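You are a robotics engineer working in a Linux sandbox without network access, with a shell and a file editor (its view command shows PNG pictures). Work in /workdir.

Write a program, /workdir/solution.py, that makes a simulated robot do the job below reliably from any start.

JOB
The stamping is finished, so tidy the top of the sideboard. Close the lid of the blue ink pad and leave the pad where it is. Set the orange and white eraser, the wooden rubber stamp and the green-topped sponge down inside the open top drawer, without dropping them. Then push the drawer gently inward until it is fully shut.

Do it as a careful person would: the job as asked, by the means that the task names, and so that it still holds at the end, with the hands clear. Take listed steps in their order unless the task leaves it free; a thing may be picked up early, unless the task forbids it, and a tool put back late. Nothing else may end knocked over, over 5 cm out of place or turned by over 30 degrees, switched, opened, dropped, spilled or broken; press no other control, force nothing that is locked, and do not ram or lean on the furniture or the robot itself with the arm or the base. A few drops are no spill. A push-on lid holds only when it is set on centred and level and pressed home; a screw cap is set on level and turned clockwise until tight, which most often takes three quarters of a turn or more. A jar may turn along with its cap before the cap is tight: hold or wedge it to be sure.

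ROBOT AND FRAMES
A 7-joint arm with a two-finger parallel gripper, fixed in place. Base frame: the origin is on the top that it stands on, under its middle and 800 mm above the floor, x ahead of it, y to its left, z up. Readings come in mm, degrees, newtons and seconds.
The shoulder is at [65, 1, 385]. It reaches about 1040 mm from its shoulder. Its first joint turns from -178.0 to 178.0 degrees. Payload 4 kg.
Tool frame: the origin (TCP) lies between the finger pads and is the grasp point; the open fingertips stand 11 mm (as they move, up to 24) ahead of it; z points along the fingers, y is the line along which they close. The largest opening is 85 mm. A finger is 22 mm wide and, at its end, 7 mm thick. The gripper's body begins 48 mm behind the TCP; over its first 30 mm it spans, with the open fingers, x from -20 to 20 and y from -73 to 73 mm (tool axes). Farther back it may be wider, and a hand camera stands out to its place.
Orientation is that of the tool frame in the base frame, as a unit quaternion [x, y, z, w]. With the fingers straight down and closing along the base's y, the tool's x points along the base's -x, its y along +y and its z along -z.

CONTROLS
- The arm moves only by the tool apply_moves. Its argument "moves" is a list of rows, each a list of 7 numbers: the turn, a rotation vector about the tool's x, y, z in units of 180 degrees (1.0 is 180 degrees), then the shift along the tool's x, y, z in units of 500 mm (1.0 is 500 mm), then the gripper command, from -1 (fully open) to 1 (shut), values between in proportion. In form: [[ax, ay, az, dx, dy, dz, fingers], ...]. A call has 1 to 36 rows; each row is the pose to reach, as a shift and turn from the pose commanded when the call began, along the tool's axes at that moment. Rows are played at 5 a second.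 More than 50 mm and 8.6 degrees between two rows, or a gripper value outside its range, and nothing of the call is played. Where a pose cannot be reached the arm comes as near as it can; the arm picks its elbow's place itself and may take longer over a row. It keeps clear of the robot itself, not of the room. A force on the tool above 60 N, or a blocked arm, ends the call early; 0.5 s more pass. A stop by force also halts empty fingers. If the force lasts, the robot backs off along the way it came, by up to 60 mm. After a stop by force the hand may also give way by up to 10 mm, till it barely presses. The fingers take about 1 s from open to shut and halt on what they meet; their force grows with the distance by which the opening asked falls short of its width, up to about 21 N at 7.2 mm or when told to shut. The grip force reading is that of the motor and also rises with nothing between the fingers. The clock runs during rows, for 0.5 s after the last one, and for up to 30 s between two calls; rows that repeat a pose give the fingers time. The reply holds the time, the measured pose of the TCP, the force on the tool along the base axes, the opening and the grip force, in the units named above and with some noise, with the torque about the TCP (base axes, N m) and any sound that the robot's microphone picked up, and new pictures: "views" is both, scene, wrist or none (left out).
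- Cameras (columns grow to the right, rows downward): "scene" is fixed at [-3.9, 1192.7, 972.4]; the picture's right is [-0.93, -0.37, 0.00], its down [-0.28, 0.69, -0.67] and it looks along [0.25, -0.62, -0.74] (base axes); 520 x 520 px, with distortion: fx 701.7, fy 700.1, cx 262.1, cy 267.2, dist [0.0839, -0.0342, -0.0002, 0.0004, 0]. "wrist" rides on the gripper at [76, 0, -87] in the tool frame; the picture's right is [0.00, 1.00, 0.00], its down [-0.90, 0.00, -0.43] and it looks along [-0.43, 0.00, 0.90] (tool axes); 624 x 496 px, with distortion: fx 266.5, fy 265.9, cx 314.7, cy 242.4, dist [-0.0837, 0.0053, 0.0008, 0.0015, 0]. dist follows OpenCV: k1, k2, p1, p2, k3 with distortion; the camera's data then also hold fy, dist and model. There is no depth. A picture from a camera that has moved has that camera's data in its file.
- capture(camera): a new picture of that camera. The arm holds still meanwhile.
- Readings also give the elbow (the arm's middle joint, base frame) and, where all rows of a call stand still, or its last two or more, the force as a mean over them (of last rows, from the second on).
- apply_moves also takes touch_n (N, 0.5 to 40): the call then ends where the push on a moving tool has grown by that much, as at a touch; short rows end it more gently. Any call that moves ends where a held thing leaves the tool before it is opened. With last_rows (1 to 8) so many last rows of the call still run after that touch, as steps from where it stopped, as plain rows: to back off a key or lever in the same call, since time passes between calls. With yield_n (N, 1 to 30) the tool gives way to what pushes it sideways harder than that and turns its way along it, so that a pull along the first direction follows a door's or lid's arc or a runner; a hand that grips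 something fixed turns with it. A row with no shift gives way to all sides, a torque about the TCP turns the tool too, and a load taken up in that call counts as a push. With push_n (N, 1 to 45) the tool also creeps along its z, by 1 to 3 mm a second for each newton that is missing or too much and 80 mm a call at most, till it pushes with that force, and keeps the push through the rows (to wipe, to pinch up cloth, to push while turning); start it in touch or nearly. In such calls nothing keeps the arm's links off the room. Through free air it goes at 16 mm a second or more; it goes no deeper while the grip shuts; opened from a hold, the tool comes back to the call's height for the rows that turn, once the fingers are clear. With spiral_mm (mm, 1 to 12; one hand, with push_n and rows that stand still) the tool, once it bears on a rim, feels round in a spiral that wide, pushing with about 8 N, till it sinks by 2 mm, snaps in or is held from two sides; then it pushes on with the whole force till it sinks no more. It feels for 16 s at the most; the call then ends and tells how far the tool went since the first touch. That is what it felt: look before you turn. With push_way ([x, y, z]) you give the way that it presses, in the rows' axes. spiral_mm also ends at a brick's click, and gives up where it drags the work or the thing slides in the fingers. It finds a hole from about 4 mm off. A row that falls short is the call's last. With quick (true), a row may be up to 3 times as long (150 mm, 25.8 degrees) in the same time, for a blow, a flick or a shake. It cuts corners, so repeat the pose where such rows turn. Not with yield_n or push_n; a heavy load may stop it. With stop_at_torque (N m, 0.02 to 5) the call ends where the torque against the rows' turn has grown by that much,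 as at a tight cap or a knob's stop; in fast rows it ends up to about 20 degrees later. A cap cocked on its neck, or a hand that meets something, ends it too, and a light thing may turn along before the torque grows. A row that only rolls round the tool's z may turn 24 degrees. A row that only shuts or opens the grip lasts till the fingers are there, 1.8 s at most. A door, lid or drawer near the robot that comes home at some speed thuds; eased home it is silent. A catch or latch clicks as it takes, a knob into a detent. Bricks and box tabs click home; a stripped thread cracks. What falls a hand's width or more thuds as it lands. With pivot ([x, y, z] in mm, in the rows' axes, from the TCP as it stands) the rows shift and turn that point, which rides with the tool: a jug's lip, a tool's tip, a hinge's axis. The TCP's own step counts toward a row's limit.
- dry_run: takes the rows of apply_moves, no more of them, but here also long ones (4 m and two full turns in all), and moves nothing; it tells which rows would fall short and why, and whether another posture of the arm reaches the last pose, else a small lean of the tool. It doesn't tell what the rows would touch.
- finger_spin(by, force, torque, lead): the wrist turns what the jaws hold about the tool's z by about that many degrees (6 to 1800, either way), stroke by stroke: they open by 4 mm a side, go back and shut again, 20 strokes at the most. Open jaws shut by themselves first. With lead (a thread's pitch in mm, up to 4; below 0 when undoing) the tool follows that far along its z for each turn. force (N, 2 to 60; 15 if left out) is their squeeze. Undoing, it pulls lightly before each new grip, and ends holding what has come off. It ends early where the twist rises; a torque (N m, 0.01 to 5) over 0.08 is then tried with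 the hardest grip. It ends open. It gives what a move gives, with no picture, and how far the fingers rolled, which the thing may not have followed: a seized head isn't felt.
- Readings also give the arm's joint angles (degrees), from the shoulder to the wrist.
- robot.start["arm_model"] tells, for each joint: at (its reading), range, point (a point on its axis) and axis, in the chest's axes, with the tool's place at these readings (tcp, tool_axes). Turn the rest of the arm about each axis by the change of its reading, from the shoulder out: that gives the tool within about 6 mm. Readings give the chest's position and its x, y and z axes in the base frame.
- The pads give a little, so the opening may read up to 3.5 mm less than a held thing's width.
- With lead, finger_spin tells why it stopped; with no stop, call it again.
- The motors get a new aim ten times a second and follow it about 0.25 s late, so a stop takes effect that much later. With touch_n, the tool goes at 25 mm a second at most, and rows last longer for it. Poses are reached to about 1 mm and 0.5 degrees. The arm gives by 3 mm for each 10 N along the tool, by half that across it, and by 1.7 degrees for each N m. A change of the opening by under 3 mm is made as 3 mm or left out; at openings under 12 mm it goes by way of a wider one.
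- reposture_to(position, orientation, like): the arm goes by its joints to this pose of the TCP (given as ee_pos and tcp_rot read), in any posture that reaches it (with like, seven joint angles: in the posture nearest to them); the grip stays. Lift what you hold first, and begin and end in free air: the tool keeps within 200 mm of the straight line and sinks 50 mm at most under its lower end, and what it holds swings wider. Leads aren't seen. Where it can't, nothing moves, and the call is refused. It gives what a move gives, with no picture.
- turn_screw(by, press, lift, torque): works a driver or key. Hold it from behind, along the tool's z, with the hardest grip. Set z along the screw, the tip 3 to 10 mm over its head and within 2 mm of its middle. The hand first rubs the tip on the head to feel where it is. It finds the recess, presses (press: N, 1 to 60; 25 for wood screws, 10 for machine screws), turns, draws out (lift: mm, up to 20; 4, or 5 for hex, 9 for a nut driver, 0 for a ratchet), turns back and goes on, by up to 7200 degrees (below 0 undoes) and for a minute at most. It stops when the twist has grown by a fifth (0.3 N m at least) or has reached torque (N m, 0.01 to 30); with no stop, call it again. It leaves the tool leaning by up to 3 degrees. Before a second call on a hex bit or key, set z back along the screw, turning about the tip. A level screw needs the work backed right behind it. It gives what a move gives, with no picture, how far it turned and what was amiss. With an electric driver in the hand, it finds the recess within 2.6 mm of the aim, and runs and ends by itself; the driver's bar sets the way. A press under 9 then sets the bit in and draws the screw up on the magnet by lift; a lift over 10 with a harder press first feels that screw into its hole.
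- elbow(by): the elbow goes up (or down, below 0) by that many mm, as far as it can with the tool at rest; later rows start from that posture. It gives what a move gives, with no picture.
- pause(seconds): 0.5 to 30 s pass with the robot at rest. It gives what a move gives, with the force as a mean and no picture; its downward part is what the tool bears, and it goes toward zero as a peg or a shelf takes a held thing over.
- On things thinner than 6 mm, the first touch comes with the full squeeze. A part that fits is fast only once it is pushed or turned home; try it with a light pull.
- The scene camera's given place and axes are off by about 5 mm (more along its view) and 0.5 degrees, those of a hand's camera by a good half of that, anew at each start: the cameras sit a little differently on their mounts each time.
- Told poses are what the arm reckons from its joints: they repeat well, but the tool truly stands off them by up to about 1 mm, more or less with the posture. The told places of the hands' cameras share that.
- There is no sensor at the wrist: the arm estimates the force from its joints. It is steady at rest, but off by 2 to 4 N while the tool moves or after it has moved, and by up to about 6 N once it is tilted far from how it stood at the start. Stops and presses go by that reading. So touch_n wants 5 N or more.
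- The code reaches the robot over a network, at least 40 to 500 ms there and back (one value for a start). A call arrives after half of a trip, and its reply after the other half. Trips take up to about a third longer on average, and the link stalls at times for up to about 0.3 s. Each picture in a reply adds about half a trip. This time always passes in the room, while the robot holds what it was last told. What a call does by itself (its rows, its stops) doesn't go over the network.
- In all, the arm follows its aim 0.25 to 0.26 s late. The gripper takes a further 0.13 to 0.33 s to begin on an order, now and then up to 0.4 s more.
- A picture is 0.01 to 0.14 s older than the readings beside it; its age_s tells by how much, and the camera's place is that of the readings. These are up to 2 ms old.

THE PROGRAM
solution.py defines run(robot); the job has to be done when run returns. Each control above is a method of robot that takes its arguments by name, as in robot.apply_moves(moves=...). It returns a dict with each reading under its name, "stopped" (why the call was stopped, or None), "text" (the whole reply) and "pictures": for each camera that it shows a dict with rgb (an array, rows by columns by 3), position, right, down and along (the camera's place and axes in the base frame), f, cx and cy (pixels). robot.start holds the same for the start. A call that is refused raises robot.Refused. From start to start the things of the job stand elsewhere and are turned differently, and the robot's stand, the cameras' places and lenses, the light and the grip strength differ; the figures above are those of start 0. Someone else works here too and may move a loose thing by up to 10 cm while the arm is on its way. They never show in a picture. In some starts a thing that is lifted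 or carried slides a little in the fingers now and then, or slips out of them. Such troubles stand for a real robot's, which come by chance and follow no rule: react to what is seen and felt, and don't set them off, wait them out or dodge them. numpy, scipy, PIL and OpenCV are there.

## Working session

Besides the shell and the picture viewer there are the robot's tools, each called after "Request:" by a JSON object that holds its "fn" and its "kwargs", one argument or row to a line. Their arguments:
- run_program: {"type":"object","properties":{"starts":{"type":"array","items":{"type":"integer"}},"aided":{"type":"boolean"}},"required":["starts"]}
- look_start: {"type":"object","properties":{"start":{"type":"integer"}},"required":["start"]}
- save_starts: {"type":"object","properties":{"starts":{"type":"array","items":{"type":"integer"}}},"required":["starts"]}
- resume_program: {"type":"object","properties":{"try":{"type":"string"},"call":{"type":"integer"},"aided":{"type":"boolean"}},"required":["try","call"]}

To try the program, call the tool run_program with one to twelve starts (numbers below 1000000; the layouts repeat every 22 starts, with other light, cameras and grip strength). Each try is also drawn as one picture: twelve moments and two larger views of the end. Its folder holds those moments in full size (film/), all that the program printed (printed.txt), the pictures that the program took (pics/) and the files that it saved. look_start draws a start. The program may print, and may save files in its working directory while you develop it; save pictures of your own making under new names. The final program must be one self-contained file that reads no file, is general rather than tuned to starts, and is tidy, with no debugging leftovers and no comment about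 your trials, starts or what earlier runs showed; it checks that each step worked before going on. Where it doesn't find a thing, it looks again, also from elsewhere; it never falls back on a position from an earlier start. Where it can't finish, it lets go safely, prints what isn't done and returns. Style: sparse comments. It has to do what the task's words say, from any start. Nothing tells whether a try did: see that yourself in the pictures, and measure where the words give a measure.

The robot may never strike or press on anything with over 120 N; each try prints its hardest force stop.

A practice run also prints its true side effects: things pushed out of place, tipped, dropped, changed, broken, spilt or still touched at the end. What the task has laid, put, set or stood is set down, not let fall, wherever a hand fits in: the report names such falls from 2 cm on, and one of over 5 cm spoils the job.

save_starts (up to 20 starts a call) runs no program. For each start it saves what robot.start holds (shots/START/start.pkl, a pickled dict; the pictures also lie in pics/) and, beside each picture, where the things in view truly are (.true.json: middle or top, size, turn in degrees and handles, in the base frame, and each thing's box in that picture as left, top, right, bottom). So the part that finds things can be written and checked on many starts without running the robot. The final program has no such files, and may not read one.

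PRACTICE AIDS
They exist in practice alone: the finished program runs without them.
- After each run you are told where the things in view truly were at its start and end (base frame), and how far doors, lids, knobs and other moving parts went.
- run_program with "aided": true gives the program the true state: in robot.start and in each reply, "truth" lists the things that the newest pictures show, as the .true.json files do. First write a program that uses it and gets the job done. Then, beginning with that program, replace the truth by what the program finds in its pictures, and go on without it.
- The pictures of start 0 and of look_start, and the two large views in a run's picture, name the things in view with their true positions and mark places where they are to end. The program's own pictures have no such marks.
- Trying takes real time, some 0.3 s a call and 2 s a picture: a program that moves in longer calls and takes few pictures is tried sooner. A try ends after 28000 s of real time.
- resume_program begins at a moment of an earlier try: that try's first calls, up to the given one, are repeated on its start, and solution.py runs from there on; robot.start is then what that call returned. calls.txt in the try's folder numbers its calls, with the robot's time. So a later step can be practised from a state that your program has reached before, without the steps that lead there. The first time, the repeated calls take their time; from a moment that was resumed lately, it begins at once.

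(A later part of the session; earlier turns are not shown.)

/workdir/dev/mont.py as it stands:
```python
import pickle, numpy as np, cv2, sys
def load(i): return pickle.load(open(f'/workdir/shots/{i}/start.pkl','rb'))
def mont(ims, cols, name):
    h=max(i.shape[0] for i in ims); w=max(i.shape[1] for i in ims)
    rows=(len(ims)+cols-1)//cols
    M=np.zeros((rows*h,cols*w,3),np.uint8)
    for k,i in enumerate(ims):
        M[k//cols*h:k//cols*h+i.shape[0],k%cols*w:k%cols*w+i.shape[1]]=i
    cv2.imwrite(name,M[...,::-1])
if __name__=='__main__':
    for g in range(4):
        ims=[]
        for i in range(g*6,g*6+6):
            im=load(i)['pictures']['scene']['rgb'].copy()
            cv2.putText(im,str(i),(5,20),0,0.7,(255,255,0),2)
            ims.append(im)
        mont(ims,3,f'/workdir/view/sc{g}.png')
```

View /workdir/view/a.png

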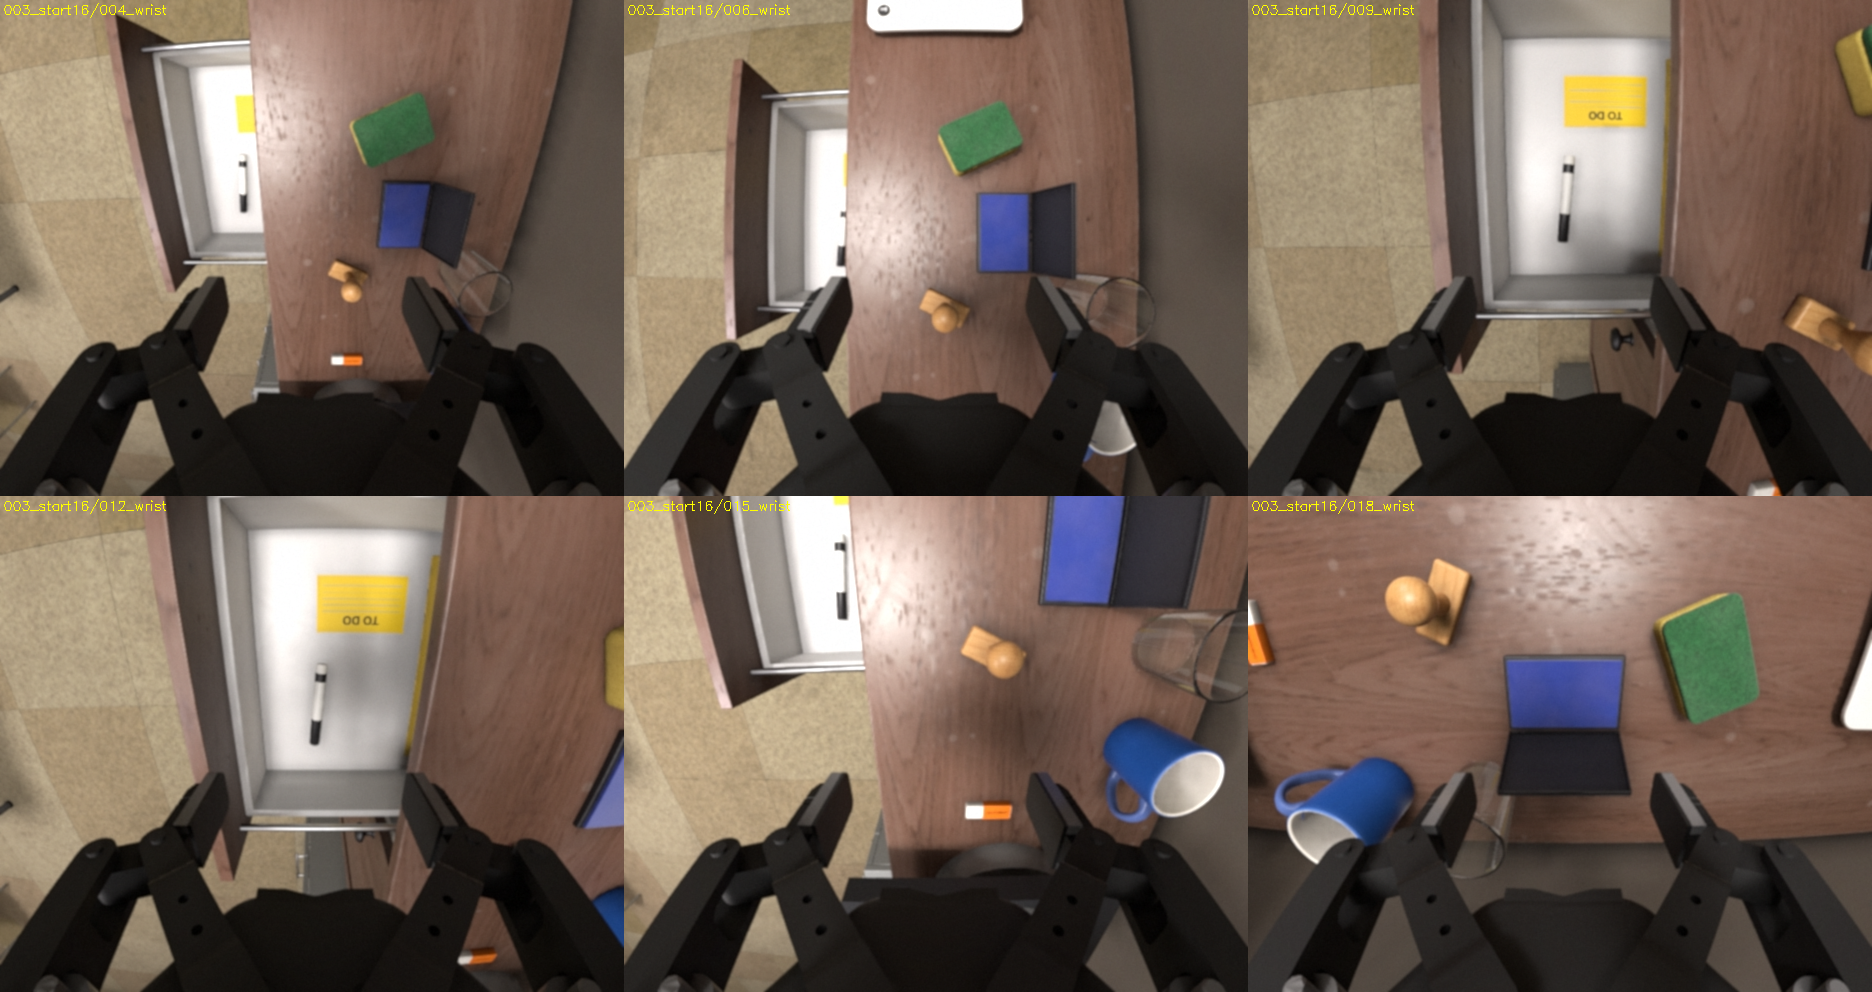

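View /workdir/view/b.png

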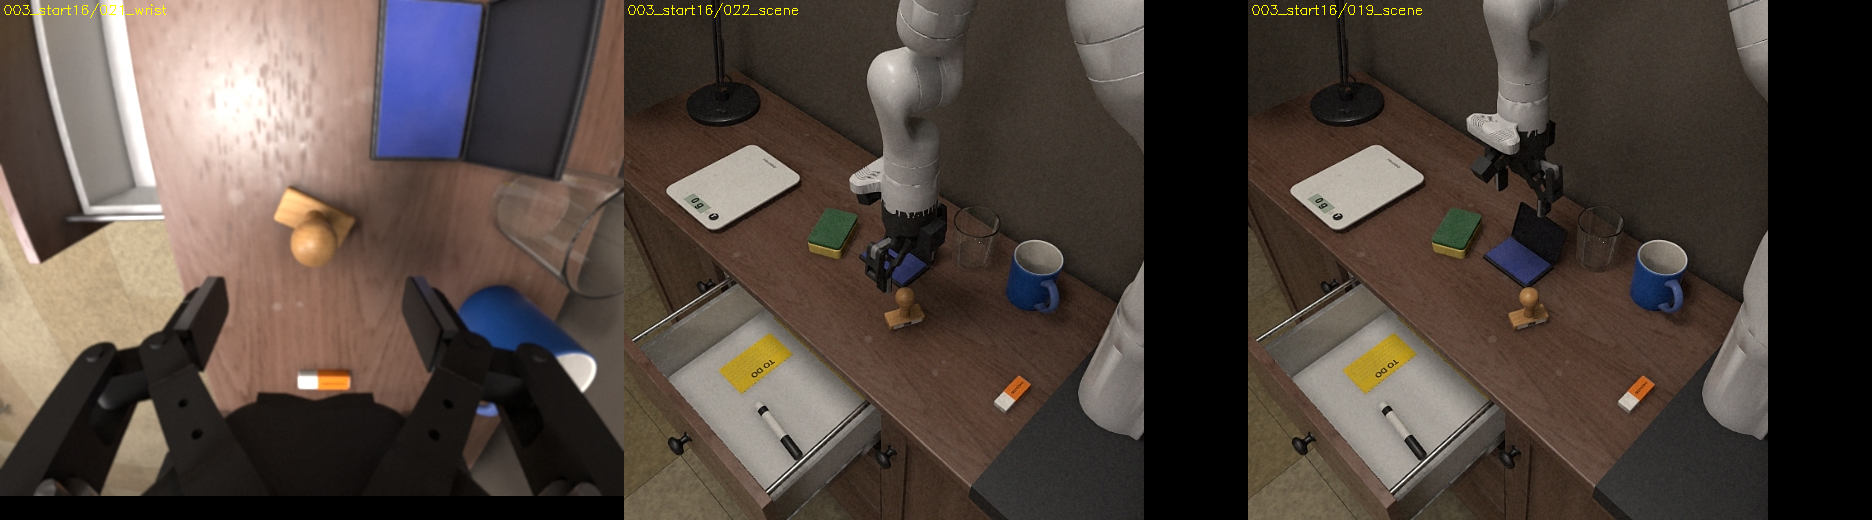

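```bash
cd /workdir; cat > dev/cam.py <<'E'
import numpy as np, cv2, json, pickle
class Cam:
    def __init__(s, pic):
        s.rgb = np.asarray(pic['rgb']); s.o = np.array(pic['position'], float)
        s.R = np.array([pic['right'], pic['down'], pic['along']], float)
        s.K = np.array([[pic['f'], 0, pic['cx']], [0, pic.get('fy', pic['f']), pic['cy']], [0, 0, 1.0]])
        s.dist = np.array(pic.get('dist', [0] * 5), float)
    def px(s, P):
        q = (np.asarray(P, float) - s.o) @ s.R.T
        z = np.maximum(q[..., 2], 1e-3); x, y = q[..., 0] / z, q[..., 1] / z
        k1, k2, p1, p2, k3 = s.dist
        r2 = x * x + y * y; rr=np.minimum(r2,4)
        g = 1 + rr * (k1 + rr * (k2 + rr * k3))
        return np.stack([s.K[0, 0] * (x * g + 2 * p1 * x * y + p2 * (r2 + 2 * x * x)) + s.K[0, 2],
                         s.K[1, 1] * (y * g + p1 * (r2 + 2 * y * y) + 2 * p2 * x * y) + s.K[1, 2]], -1)
    def ray(s, uv):
        uv = np.asarray(uv, float)
        n = cv2.undistortPointsIter(uv.reshape(-1, 1, 2), s.K, s.dist, None, None, (3, 30, 1e-6)).reshape(-1, 2)
        d = np.c_[n, np.ones(len(n))] @ s.R
        return (d / np.linalg.norm(d, axis=1, keepdims=True)).reshape(uv.shape[:-1] + (3,))
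    def at(s, uv, z):
        d = s.ray(uv)
        return s.o + d * ((z - s.o[2]) / d[..., 2:3])
def loadpic(path):
    j=json.load(open(path+'.json')); j['rgb']=cv2.imread(path+'.png')[...,::-1].copy(); return j
def shot(i,c='scene'): return pickle.load(open(f'/workdir/shots/{i}/start.pkl','rb'))['pictures'][c]
def truth(i,c='scene'): return {t['name']:t for t in json.load(open(f'/workdir/shots/{i}/pics/000_{c}.true.json'))['things']}
def tri(pairs):
    A=np.zeros((3,3));b=np.zeros(3)
    for c,uv in pairs:
        d=c.ray(uv); M=np.eye(3)-np.outer(d,d); A+=M; b+=M@c.o
    P=np.linalg.solve(A,b)
    return P.round(1),[np.linalg.norm(c.px(P)-uv).round(1) for c,uv in pairs]
def crop(c,box,k):
    x0,y0,x1,y1=box
    im=cv2.resize(c.rgb[y0:y1,x0:x1],None,fx=k,fy=k,interpolation=cv2.INTER_CUBIC)
    return im
def poly(im,c,P,col=(0,255,0),box=(0,0),k=1,closed=True):
    P=np.array(P,float); 
    if closed: P=np.r_[P,P[:1]]
    Q=np.concatenate([np.linspace(P[i],P[i+1],15) for i in range(len(P)-1)])
    uv=(c.px(Q)-box[:2]+0.5)*k-0.5
    cv2.polylines(im,[np.round(uv*8).astype(np.int32)],False,col,1,cv2.LINE_AA,3)
E
cat > dev/t1.py <<'E'
from cam import *
R='/workdir/runs/003_start16/pics/'
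C={n:Cam(loadpic(R+f'{n:03d}_wrist')) for n in (4,6,9,12,15,18,21)}
print('front near outer', tri([(C[4],(167,288)),(C[6],(727-624,338)),(C[15],(720-624,707-496)),(C[21],(30,263))]))
print('front near inner', tri([(C[4],(174,290)),(C[6],(735-624,338)),(C[15],(731-624,707-496)),(C[21],(40,263))]))
print('front far', tri([(C[4],(110,17)),(C[6],(738-624,60))]))
print('rail near at front', tri([(C[4],(184,262)),(C[6],(759-624,309)),(C[9],(1477-1248,316)),(C[12],(241,828-496)),(C[15],(752-624,672-496))]))
print('rail far at front', tri([(C[4],(143,49)),(C[6],(763-624,97))]))
print('floor corner near', tri([(C[9],(1505-1248,274)),(C[12],(265,770-496))]))
print('floor corner far', tri([(C[9],(1503-1248,38)),(C[12],(248,530-496))]))
print('inner wall top near', tri([(C[9],(1492-1248,303)),(C[12],(255,808-496)),(C[15],(771-624,663-496))]))
print('marker ends', C[9].at([(1568-1248,156),(1563-1248,241)],-215))
print('note', C[9].at([(1564-1248,77),(1646-1248,127)],-224))
print('edge',C[6].at([(850-624,20),(848-624,250),(847-624,380)],0), C[9].at([(1674-1248,20),(1671-1248,250)],0))
print('wall',C[6].at([(1130-624,20),(1139-624,200)],0))
print('plate', C[15].at([(848-624,879-496),(1050-624,879-496)],60), C[15].at([(848-624,879-496)],90))
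S={i:Cam(shot(i)) for i in (2,3,4,12,16,17,18,19,21)}
print('plate corner +x+y top', tri([(S[3],(397,993-520)),(S[4],(907-520,929-520)),(S[16],(866-520,1004-520)),(S[19],(940-520,437)),(S[18],(411,151))]))
print('plate corner +x-y top', tri([(S[2],(1245-1040,98)),(S[17],(1366-1040,656-520)),(S[21],(335,634-520))]))
E
cd dev; python3 t1.py; python3 - <<'E'
from cam import *
from mont import mont
ims=[]
for i,box in ((2,(190,0,420,180)),(18,(190,40,420,220)),(6,(300,80,520,260)),(20,(340,90,520,270)),(17,(300,90,520,270)),(15,(260,30,490,210))):
    c=Cam(shot(i)); im=crop(c,box,2.5); im=(255*(im/255.)**0.55).astype(np.uint8); ims.append(im)
mont(ims,3,'/workdir/view/a.png')
E
```

```text
front near outer (array([323.2, 388.2, -35. ]), [np.float64(2.0), np.float64(0.4), np.float64(1.1), np.float64(2.8)])
front near inner (array([323.5, 371.2, -32.8]), [np.float64(0.6), np.float64(1.4), np.float64(0.5), np.float64(1.9)])
front far (array([766.5, 366.5, -16.1]), [np.float64(0.6), np.float64(0.6)])
rail near at front (array([358.4, 367.1, -87.7]), [np.float64(0.6), np.float64(0.6), np.float64(1.3), np.float64(0.4), np.float64(0.5)])
rail far at front (array([738.7, 363.8, -82.7]), [np.float64(0.1), np.float64(0.1)])
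floor corner near (array([ 371.7,  356.9, -215.9]), [np.float64(2.4), np.float64(2.2)])
floor corner far (array([ 731.1,  352.6, -217. ]), [np.float64(0.7), np.float64(0.9)])
inner wall top near (array([ 363.4,  355.9, -121.9]), [np.float64(2.6), np.float64(2.0), np.float64(0.6)])
marker ends [[ 557.37179179  257.79575355 -215.        ]
 [ 426.31718424  265.62328744 -215.        ]]
note [[ 675.78868018  263.70993093 -224.        ]
 [ 603.08572596  137.67687585 -224.        ]]
edge [[805.37042771 179.00660672   0.        ]
 [468.80393589 171.77637291   0.        ]
 [284.81745935 175.95408526   0.        ]] [[626.93573638 186.62194843   0.        ]
 [458.3618431  181.44792793   0.        ]]
wall [[ 820.51766681 -241.03691717    0.        ]
 [ 541.76190138 -236.9819734     0.        ]]
plate [[114.31048827 216.82633279  60.        ]
 [109.69676247 -50.41653889  60.        ]] [[155.26608683 201.13805367  90.        ]]
plate corner +x+y top (array([126.5, 221.7, 113.6]), [np.float64(5.0), np.float64(5.9), np.float64(2.2), np.float64(1.4), np.float64(3.3)])
plate corner +x-y top (array([ 134.3, -115.9,  103.5]), [np.float64(9.8), np.float64(6.0), np.float64(5.0)])
```

View /workdir/view/a.png

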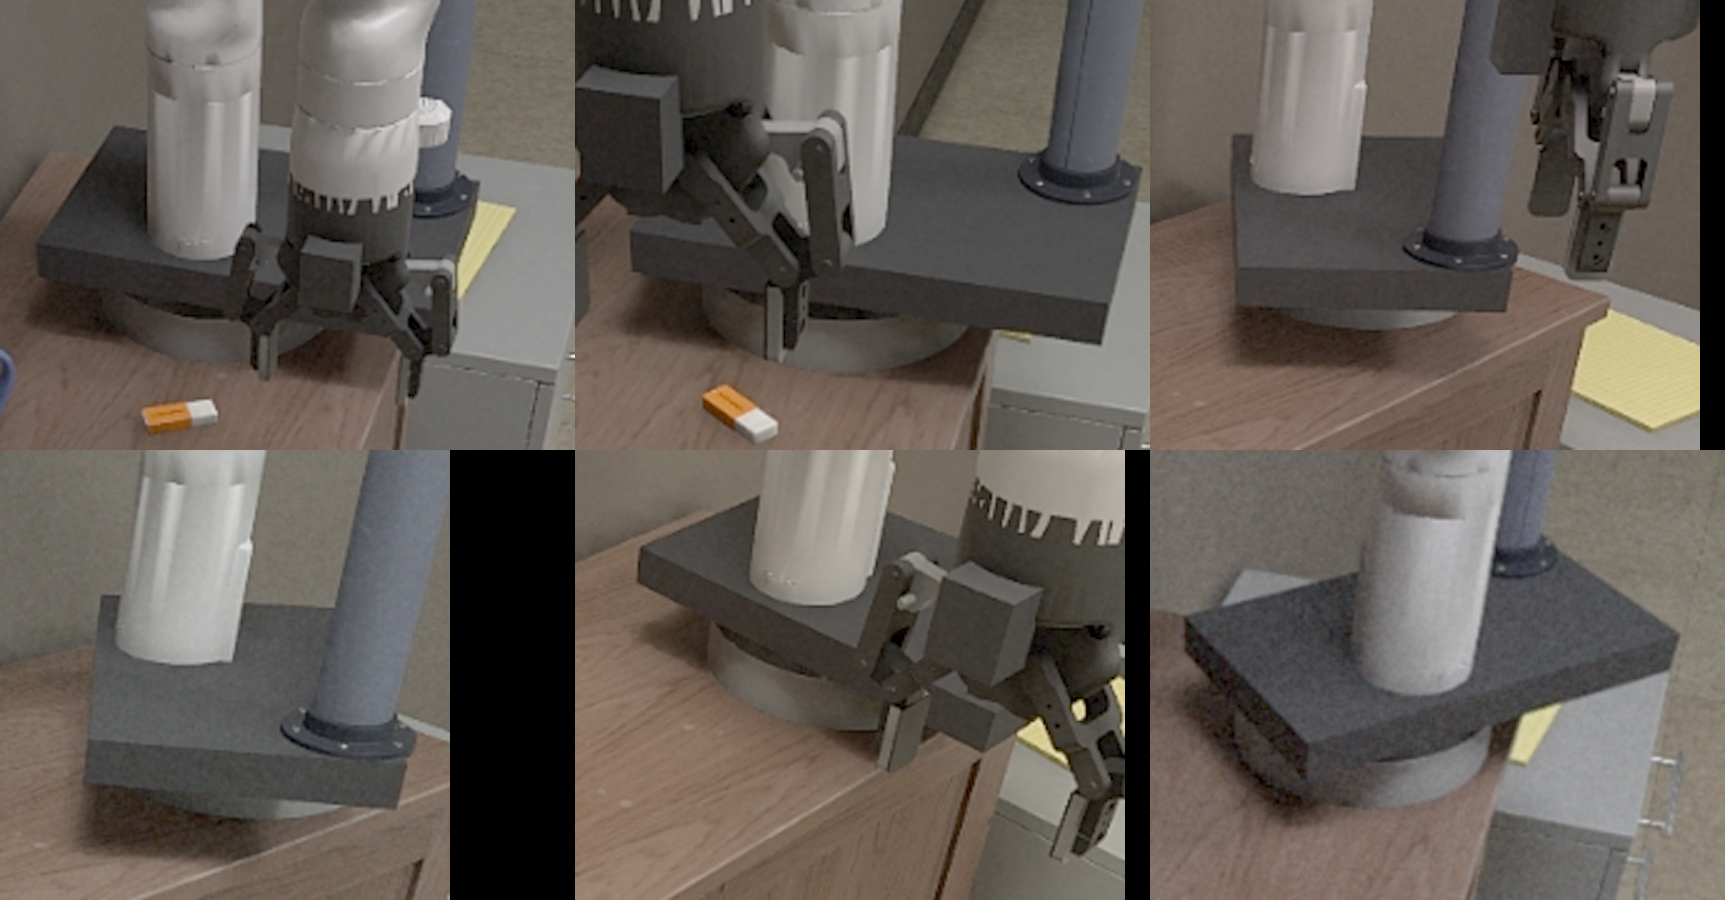

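```bash
cd /workdir/dev; cat > t2.py <<'E'
from cam import *
from mont import mont, load
from scipy.spatial.transform import Rotation as Rot
def box3(im,c,lo,hi,R,p,col,box,k):
    x0,y0,z0=lo;x1,y1,z1=hi
    T=lambda P: np.array(P,float)@R.T+p
    for z in (z0,z1): poly(im,c,T([(x0,y0,z),(x1,y0,z),(x1,y1,z),(x0,y1,z)]),col,box,k)
    for x in (x0,x1):
        for y in (y0,y1): poly(im,c,T([(x,y,z0),(x,y,z1)]),col,box,k,False)
def cyl(im,c,xy,r,z0,z1,R,p,col,box,k):
    a=np.linspace(0,2*np.pi,16)[:-1]
    for z in (z0,z1): poly(im,c,np.c_[xy[0]+r*np.cos(a),xy[1]+r*np.sin(a),a*0+z]@R.T+p,col,box,k)
if __name__=='__main__':
    ims=[]
    for i in (2,18,6,15):
        c=Cam(shot(i)); m=c.px([0,50,80]).astype(int); x0=min(max(m[0]-130,0),260); y0=max(m[1]-110,0)
        box=np.array((x0,y0,x0+260,y0+200)); k=1.7; im=crop(c,box,k); im=(255*(im/255.)**0.55).astype(np.uint8)
        I=np.eye(3);Z=np.zeros(3)
        box3(im,c,(-120,-120,60),(120,220,100),I,Z,(0,255,0),box,k); cyl(im,c,(-75,180),30,100,300,I,Z,(255,0,0),box,k); cyl(im,c,(0,0),120,0,40,I,Z,(255,255,0),box,k)
        ims.append(im)
    mont(ims,4,'/workdir/view/a.png')
    ims=[]
    for i in (1,8,20,18,4,5,13,22):
        s=load(i); c=Cam(shot(i)); R=Rot.from_quat(s['tcp_rot']).as_matrix(); p=np.array(s['ee_pos'])
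        m=c.px(p+[0,0,90]).astype(int); x0=min(max(m[0]-90,0),340); y0=max(m[1]-110,0)
        box=np.array((x0,y0,x0+180,y0+210)); k=2.5; im=crop(c,box,k); im=(255*(im/255.)**0.5).astype(np.uint8)
        box3(im,c,(-65,-20,-135),(-35,20,-85),R,p,(0,255,0),box,k)
        box3(im,c,(60,-15,-115),(100,15,-80),R,p,(255,0,0),box,k)
        box3(im,c,(40,-45,-175),(75,45,-150),R,p,(255,0,255),box,k)
        for sg in (-1,1): box3(im,c,(-11,sg*42.5,-26),(11,sg*50,11),R,p,(255,255,0),box,k)
        ims.append(im)
    mont(ims,4,'/workdir/view/b.png')
E
python3 t2.py
```

```text
(no output)
```

View /workdir/view/a.png

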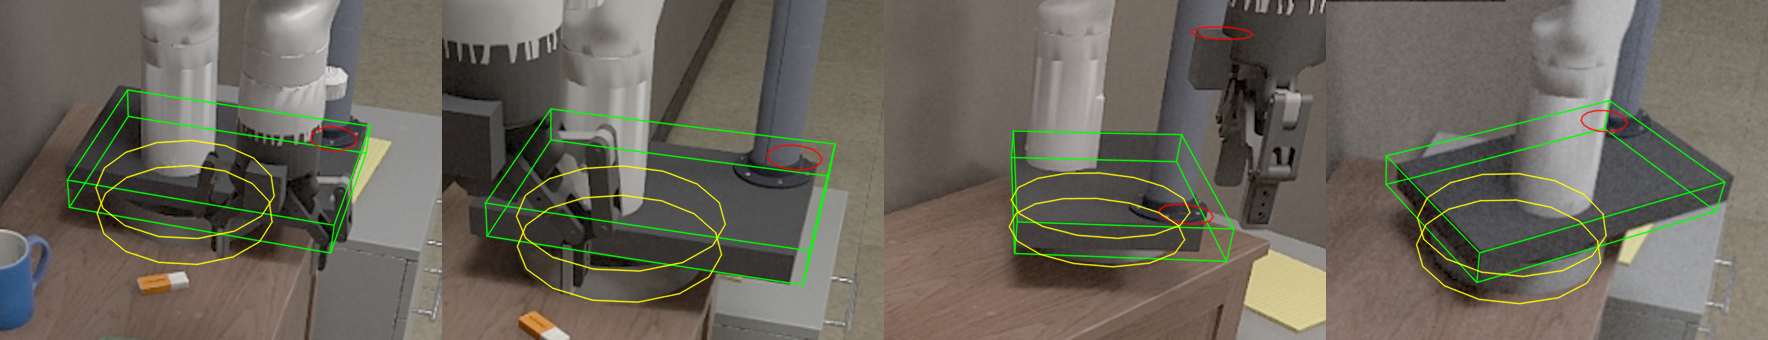

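View /workdir/view/b.png

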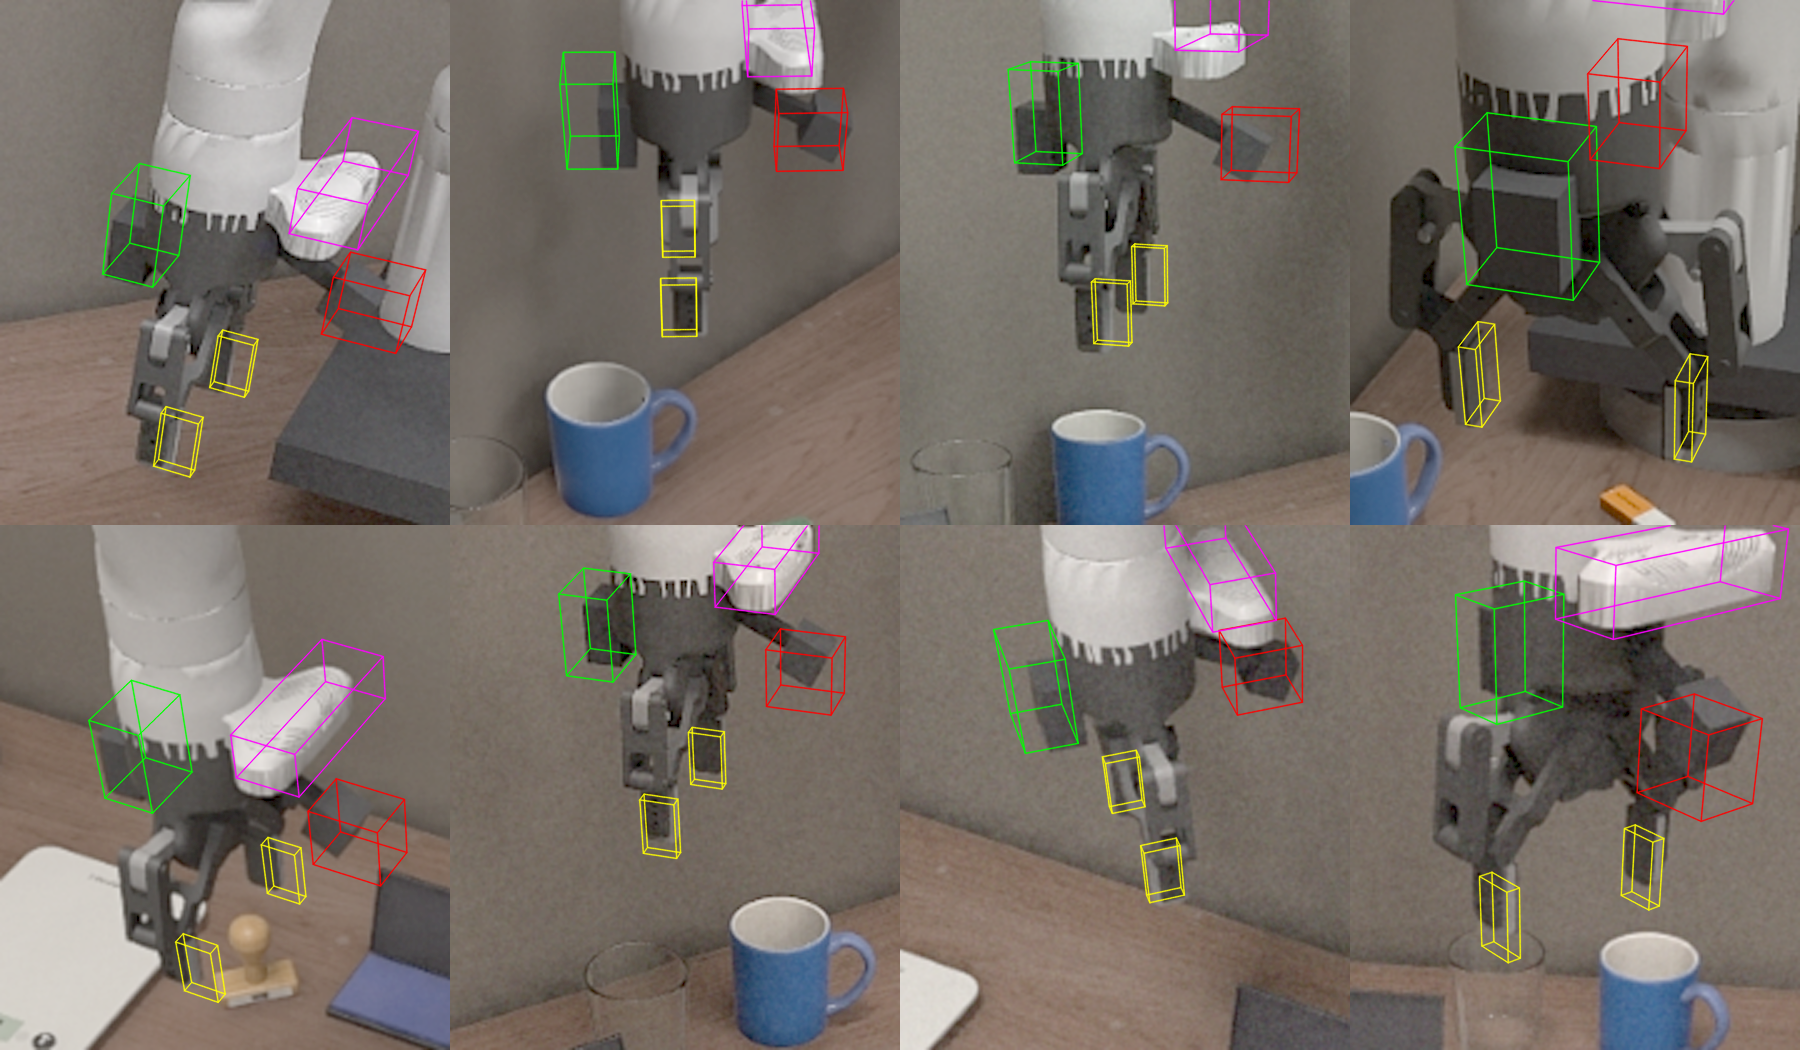

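```bash
cd /workdir
cd dev; python3 - <<'E'
from cam import *
from mont import mont, load
from scipy.spatial.transform import Rotation as Rot
ims=[]
for i in (0,1,2,3,4,5,6,7,8,9,10,11):
    s=load(i); c=Cam(shot(i,'wrist')); R=Rot.from_quat(s['tcp_rot']).as_matrix(); p=np.array(s['ee_pos'])
    print(i,c.K[0,0],c.K[0,2],c.K[1,2],c.dist[:2],c.rgb.shape,(R.T@(c.o-p)).round(1),(c.R@R).round(3)[2], Cam(shot(i)).rgb.shape)
    box=np.array((150,260,480,370)); k=1.9; im=crop(c,box,k); im=(255*(im/255.)**0.6).astype(np.uint8)
    for sg in (-1,1):
        poly(im,c,np.array([(11,sg*42.7,11),(-11,sg*42.7,11),(-11,sg*42.7,-26.5),(11,sg*42.7,-26.5)])@R.T+p,(0,255,0),box,k)
    ims.append(im)
mont(ims,3,'/workdir/view/a.png')
E
```

```text
0 266.5 314.7 242.4 [-0.0837  0.0053] (496, 624, 3) [ 77.1   0.9 -86.6] [-0.43  -0.     0.903] (520, 520, 3)
1 266.5 314.7 242.4 [-0.0837  0.0053] (496, 624, 3) [ 77.6  -0.6 -86.5] [-0.431  0.001  0.902] (520, 520, 3)
2 266.5 314.7 242.4 [-0.0837  0.0053] (496, 624, 3) [ 76.2  -1.2 -86.4] [-0.431  0.001  0.902] (520, 520, 3)
3 266.5 314.7 242.4 [-0.0837  0.0053] (496, 624, 3) [ 74.6  -0.1 -86.8] [-0.43  -0.001  0.903] (520, 520, 3)
4 266.5 314.7 242.4 [-0.0837  0.0053] (496, 624, 3) [ 76.7   1.1 -86.8] [-0.43   0.     0.903] (520, 520, 3)
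5 266.5 314.7 242.4 [-0.0837  0.0053] (496, 624, 3) [ 75.6   0.7 -86.5] [-0.431 -0.001  0.902] (520, 520, 3)
6 266.5 314.7 242.4 [-0.0837  0.0053] (496, 624, 3) [ 74.8  -0.2 -86.7] [-0.431  0.001  0.902] (520, 520, 3)
7 266.5 314.7 242.4 [-0.0837  0.0053] (496, 624, 3) [ 77.5   0.8 -86.9] [-0.432 -0.     0.902] (520, 520, 3)
8 266.5 314.7 242.4 [-0.0837  0.0053] (496, 624, 3) [ 76.3  -1.6 -86.8] [-0.431 -0.001  0.902] (520, 520, 3)
9 266.5 314.7 242.4 [-0.0837  0.0053] (496, 624, 3) [ 77.6  -0.3 -86.6] [-0.43   0.     0.903] (520, 520, 3)
10 266.5 314.7 242.4 [-0.0837  0.0053] (496, 624, 3) [ 74.9   0.1 -86.7] [-0.431  0.     0.902] (520, 520, 3)
11 266.5 314.7 242.4 [-0.0837  0.0053] (496, 624, 3) [ 77.8   0.8 -86.7] [-0.43   0.     0.903] (520, 520, 3)
```

View /workdir/view/a.png

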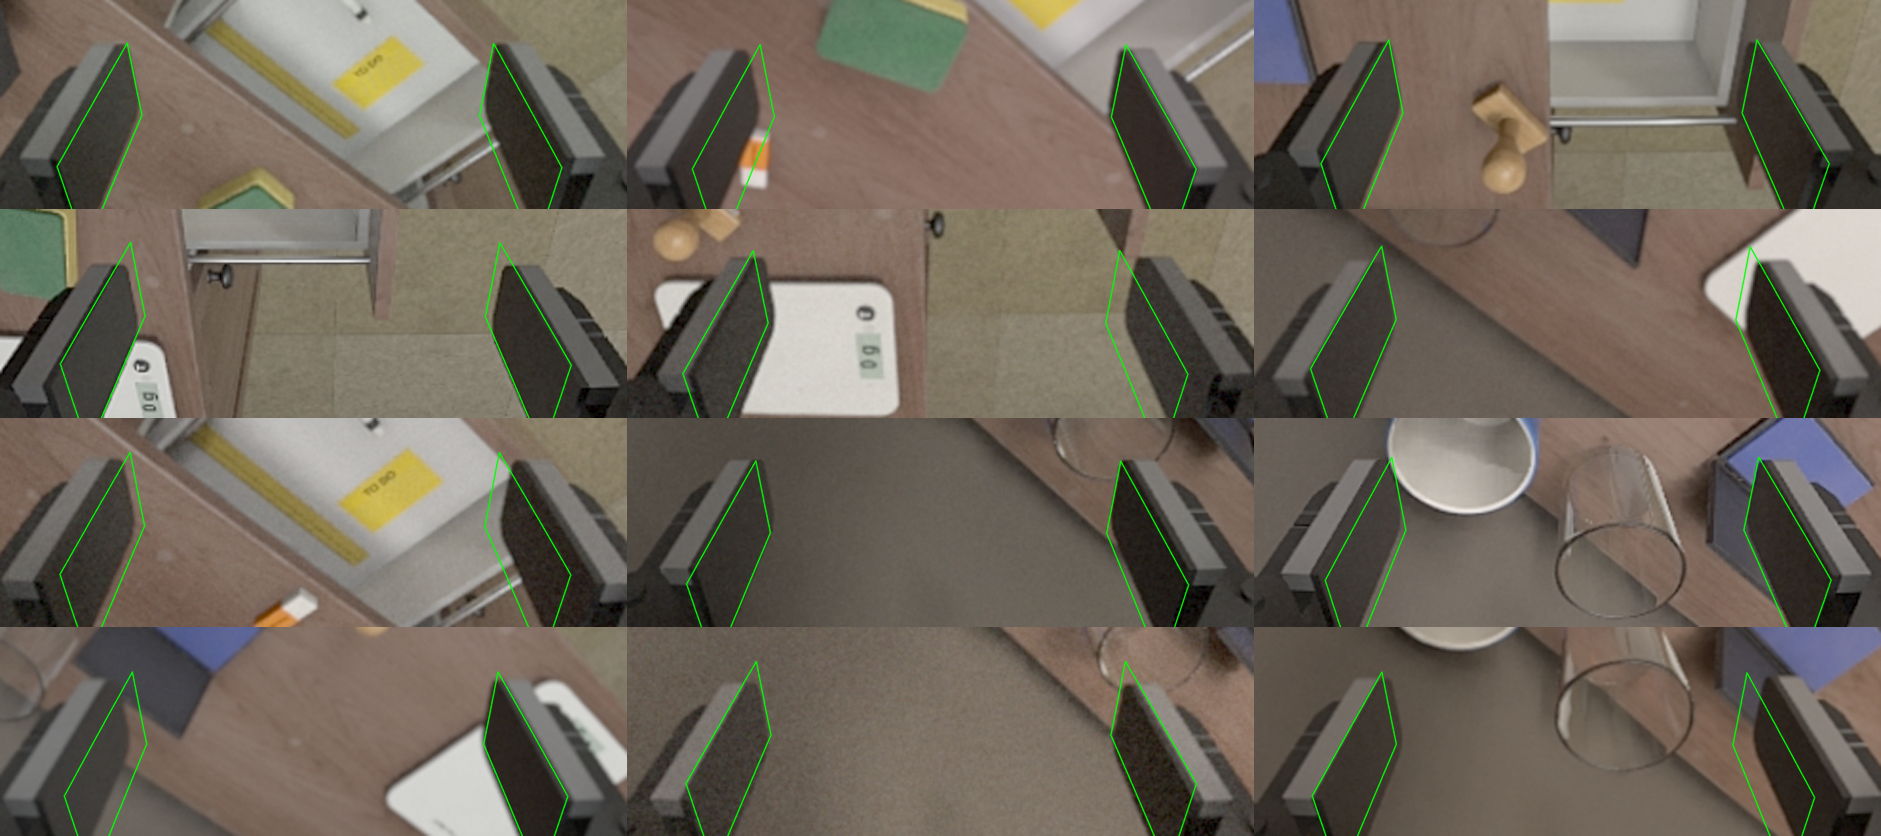

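```bash
cd /workdir
cat > dev/base.py <<'E'
import numpy as np, cv2, pickle
from scipy.spatial.transform import Rotation as Rot
FLIP=np.diag([1.,-1,-1])
def rot(yaw,pitch=0,roll=0):
    return Rot.from_euler('z',yaw,degrees=True).as_matrix()@FLIP@Rot.from_euler('YX',[pitch,roll],degrees=True).as_matrix()
def wrap(a): return (a+180)%360-180
def tip(w): return 11+np.sqrt(57.5**2-(37-(85-w)/2)**2)-44
class Arm:
    def __init__(s, robot):
        s.r = robot; s.grip = -1.0; s.take(robot.start)
        az=np.degrees(np.arctan2(s.p[1],s.p[0]-60)); rel=(180-az)%360
        if robot.start['joint angles'][6]<0: rel-=360
        s.q=np.r_[s.p,az+rel,0,0]
    def take(s, r):
        s.last = r
        if r.get('ee_pos') is not None:
            s.p = np.array(r['ee_pos'], float); s.R = Rot.from_quat(r['tcp_rot']).as_matrix()
        if r.get('truth') is not None: s.T={t['name']:t for t in r['truth']}
        return r
    def row(s,q):
        return list(Rot.from_matrix(s.R.T@rot(*q[3:])).as_rotvec()/np.pi)+list(s.R.T@(q[:3]-s.p)/500)+[s.grip]
    def go(s, *qs, step=40, w=None, **kw):
        if w is not None: s.grip=1-2*w/85
        path=[];a=np.r_[s.p,s.q[3:]]
        for b in qs:
            b=np.array(b,float); n=int(max(1,np.ceil(max(np.linalg.norm(b[:3]-a[:3])/step,np.linalg.norm(b[3:]-a[3:])/7))))
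            path+=[a+(b-a)*k/n for k in range(1,n+1)]; a=b
        path.append(a)
        for i in range(0,len(path),36):
            r=s.take(s.r.apply_moves(moves=[s.row(q) for q in path[i:i+36]],**kw)); s.q=path[i:i+36][-1]
            if r['stopped']: break
        return r
    def fingers(s,w):
        s.grip=1-2*w/85
        return s.take(s.r.apply_moves(moves=[[0]*6+[s.grip]]*3))
    def shot(s, name, cam='wrist'):
        r = s.take(s.r.capture(camera=cam))
        pickle.dump(dict(r, p=s.p, R=s.R), open(name + '.pkl', 'wb'))
        return r
    def say(s,n):
        r=s.last
        print(n, r.get('time'), r.get('ee_pos'), 'F',r.get('ft_force'), 'w',r.get('opening'), r.get('gripper_force'), r['stopped'], {k:v for k,v in r.items() if k not in ('text','stopped','time','ee_pos','tcp_rot','ft_force','torque','opening','gripper_force','joint angles','elbow','chest position','chest axes','truth','pictures',"joints allow a turn about the tool's z of")})
E
cat dev/base.py > solution.py; cat >> solution.py <<'E'

def run(robot):
    a = Arm(robot); T=a.T
    v = np.array(T['top sideboard drawer']['axis']); v/=np.linalg.norm(v); u = np.array([v[1], -v[0], 0])
    O = np.array(T['top sideboard drawer inside']['top']); O[2]=0
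    P = lambda a_, b, z: O + a_*u + b*v + [0,0,z]
    yaw = np.degrees(np.arctan2(u[1],u[0]))
    a.go(np.r_[P(-40,-150,330), yaw,15,0]); a.shot('s1'); a.shot('s1s','scene')
    a.go(np.r_[P(-80,70,200), yaw,20,0]); a.shot('s2')
    a.go(np.r_[P(-200,-200,280), yaw,0,0]); a.shot('s3')
    H=np.array(T['ink pad lid']['pivot'])
    a.go(np.r_[H+v*20+[0,0,170], yaw+90,0,0]); a.shot('pad')
    tp=lambda b,z: np.r_[H+v*b+[0,0,z+24.2], yaw+90,0,0]
    a.go(tp(-50,110),w=0); a.go(tp(-50,58),step=15); a.say('behind')
    for b,z in ((-30,58),(-20,58),(-10,58),(0,58),(10,57),(20,53),(30,45),(40,33),(45,24),(45,18)):
        a.go(tp(b,z),step=4); a.say('lid'); a.shot(f'lid{b}_{z}s','scene'); print(b,z,a.T.get('ink pad lid',{}).get('now'), a.T.get('ink pad',{}).get('centre'))
    a.go(tp(45,8),step=1,touch_n=6); a.say('press')
    a.go(tp(20,170),w=85); a.shot('pad2'); print(a.T.get('ink pad lid'))
    for name,w0,w1,zt,(pu,pv) in (('eraser',45,22,2,(60,30)),('rubber stamp',60,32,46,(-40,60)),('sponge',85,60,4,(70,85))):
        t=T[name]; c=np.array(t['centre']); c[2]=0
        if name=='sponge':
            k=np.array(t['corners'])[:,:2]; e=max((k[1]-k[0],k[2]-k[1]),key=np.linalg.norm); ty=np.degrees(np.arctan2(e[1],e[0]))
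        else: ty=t['yaw']
        ty=yaw+(ty-yaw+90)%180-90
        z=zt+tip(w1)
        a.go(np.r_[c+[0,0,170],ty,0,0],w=85); a.shot(name[-4:]+'1')
        a.go(np.r_[c+[0,0,z+45],ty,0,0],w=w0); a.shot(name[-4:]+'2')
        a.go(np.r_[c+[0,0,z],ty,0,0],step=12); a.say('at')
        a.fingers(0); a.say('grip'); a.shot(name[-4:]+'3'); a.shot(name[-4:]+'3s','scene')
        a.go(np.r_[c+[0,0,z+110],ty,0,0],step=20); a.say('lift'); a.shot(name[-4:]+'4'); print(a.T.get(name))
        a.go(np.r_[P(pu,pv,z+110),yaw,0,0],step=30); a.say('over')
        a.go(np.r_[P(pu,pv,z-224+25),yaw,0,0],step=25); a.say('low'); a.shot(name[-4:]+'5'); a.shot(name[-4:]+'5s','scene')
        a.go(np.r_[P(pu,pv,z-224-3),yaw,0,0],step=2,touch_n=5); a.say('down')
        a.fingers(w1+14); a.say('open')
        a.go(np.r_[P(pu,pv,100),yaw,0,0]); a.shot(name[-4:]+'6')
        a.go(np.r_[P(pu,pv,170),yaw,0,0])
    def push(b,z,lean):
        R=rot(yaw+90,-lean,0); return np.r_[P(0,b,z)-R@[-11,0,24.2],yaw+90,-lean,0]
    a.go(push(210,100,15),w=0); a.go(push(210,-75,15)); a.say('front'); a.shot('push0'); a.shot('push0s','scene')
    a.go(push(180,-75,15),step=3); a.say('push'); a.shot('push1s','scene'); print(a.T['top sideboard drawer']['now'])
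    for b,l in ((100,30),(40,38),(10,38),(0,38),(-10,38),(-20,38)):
        a.go(push(b,-80,l),step=6); a.say('push'); a.shot('push2s','scene'); print(b,a.T['top sideboard drawer']['now'])
    a.go(push(-45,-80,38),step=1.5,touch_n=12); a.say('home'); print((a.p+a.R@[-11,0,24.2]-O)@v); a.shot('push3'); a.shot('push3s','scene');print(a.T['top sideboard drawer']['now'])
    a.go(push(100,-50,38)); a.shot('push4'); a.go(push(100,100,10),w=85); a.shot('push5'); a.shot('push5s','scene')
E
```

```text
(no output)
```

Request:
{"fn": "run_program", "kwargs": {
  "starts": [0],
  "aided": true
}}

```text
start 0: the program ran to its end; ended at 149 s after 117 calls; force stops 1, the hardest at 60 N; side effects: eraser was dropped, not set down; picture: runs/004_start0/film.png
truly, at the start (base frame, mm): ink pad lid middle [520.0, 371.0, 40.0], turned to 110.2 degrees (shut 0.0, open 180.0); eraser middle [208.0, 262.0, 6.0], turned -19.0 degrees; top sideboard drawer inside top [285.0, 493.0, -224.0], turned -135.0 degrees; rubber stamp middle [408.0, 482.0, 39.0], turned 145.0 degrees; sponge middle [349.0, 382.0, 16.0]; top sideboard drawer middle [244.0, 534.0, -170.0], slid to 220.0 (shut 0.0, open 308.0)
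truly, at the end (base frame, mm): ink pad lid middle [482.0, 409.0, 14.0], turned to 1.5 degrees (shut 0.0, open 180.0); top sideboard drawer middle [399.0, 378.0, -170.0], slid to -0.0 (shut 0.0, open 308.0); letter scale tare button middle [515.0, 623.0, 19.0], slid to -0.0 (shut 0.0, open 2.0); ink pad middle [482.0, 409.0, 6.0], turned 135.0 degrees; letter scale middle [615.0, 601.0, 9.0], turned -135.0 degrees; tumbler middle [496.0, 268.0, 46.0], turned -135.0 degrees
truly, parts that move: ink pad lid turns from 0 (shut) to 180 (open) degrees: 110.2 at the start, 1.5 to 110.2 on the way, 1.5 at the end; top sideboard drawer slides from 0 (shut) to 308 (open) mm: 220 at the start, -0 to 220 on the way, -0 at the end; letter scale tare button slides from 0 (shut) to 2 (open) mm: -0 at the start, -0 to -0 on the way, -0 at the end; middle sideboard drawer slides from 0 (shut) to 308 (open) mm: 0 at the start, 0 to 0 on the way, 0 at the end; left sideboard door turns from 0 (shut) to 108 (open) degrees: 0 at the start, 0 to 0 on the way, 0 at the end
st at 60 N'}
lift 101.7 [348.5, 382.1, 129.8] F [-1.9, -1.7, -1.1] w 26.0 16.5 None {'stops so far': '1, the hardest at 60 N'}
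{'name': 'sponge', 'centre': [349.0, 381.0, 114.0], 'corners': [[301.0, 400.0, 108.0], [347.0, 330.0, 102.0], [398.0, 368.0, 103.0], [351.0, 432.0, 103.0]], 'top_z': 132.0}
over 105.3 [274.2, 601.5, 133.0] F [-1.4, -0.2, -1.7] w 26.0 17.5 None {'stops so far': '1, the hardest at 60 N'}
low 108.7 [275.5, 601.9, -176.4] F [-1.5, -0.8, -2.7] w 26.0 16.6 None {'stops so far': '1, the hardest at 60 N'}
down 112.2 [274.8, 603.6, -194.7] F [-1.6, -0.4, 0.3] w 26.0 17.4 stopped in row 12: the force on the tool changed by as much as was asked; the commanded pose now lies on the row's line, as far along as the tool got {'stops so far': '1, the hardest at 60 N', 'stopped in row 12': "the force on the tool changed by as much as was asked; the commanded pose now lies on the row's line, as far along as the tool got"}
open 114.0 [275.0, 602.7, -195.4] F [-0.7, -0.6, -2.1] w 73.9 0.1 None {'mean force': [-0.83, -0.59, -1.61], 'stops so far': '1, the hardest at 60 N'}
front 123.4 [123.8, 652.8, -55.4] F [-2.0, -0.7, -1.1] w 0.0 16.3 None {'stops so far': '1, the hardest at 60 N'}
push 126.8 [138.8, 638.7, -53.4] F [-8.7, 7.4, -1.6] w 0.0 11.0 None {'stops so far': '1, the hardest at 60 N'}
219.9
push 130.8 [198.4, 579.5, -58.6] F [-9.6, 6.0, 3.8] w 0.0 12.0 None {'stops so far': '1, the hardest at 60 N'}
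100 131.0
push 133.8 [241.1, 538.7, -66.0] F [-7.5, 6.4, 4.5] w 0.0 11.3 None {'stops so far': '1, the hardest at 60 N'}
40 69.8
push 135.8 [262.3, 517.5, -67.8] F [-6.9, 7.4, 2.1] w 0.0 11.2 None {'stops so far': '1, the hardest at 60 N'}
10 40.1
push 137.2 [269.4, 510.2, -68.5] F [-6.2, 8.2, 1.8] w 0.0 10.8 None {'stops so far': '1, the hardest at 60 N'}
0 30.0
push 138.6 [275.4, 502.6, -68.1] F [-4.3, 10.0, -0.3] w 0.0 11.2 None {'stops so far': '1, the hardest at 60 N'}
-10 20.1
push 140.0 [283.2, 495.1, -68.4] F [-4.6, 9.9, -0.6] w 0.0 11.1 None {'stops so far': '1, the hardest at 60 N'}
-20 9.2
home 144.2 [289.5, 487.9, -67.4] F [-0.8, -0.5, -0.3] w 0.0 16.5 stopped in row 17: the force on the tool changed by as much as was asked; the commanded pose now lies on the row's line, as far along as the tool got {'heard': 'click', 'stops so far': '1, the hardest at 60 N', 'stopped in row 17': "the force on the tool changed by as much as was asked; the commanded pose now lies on the row's line, as far along as the tool got"}
-30.056030203596535
-0.0
```

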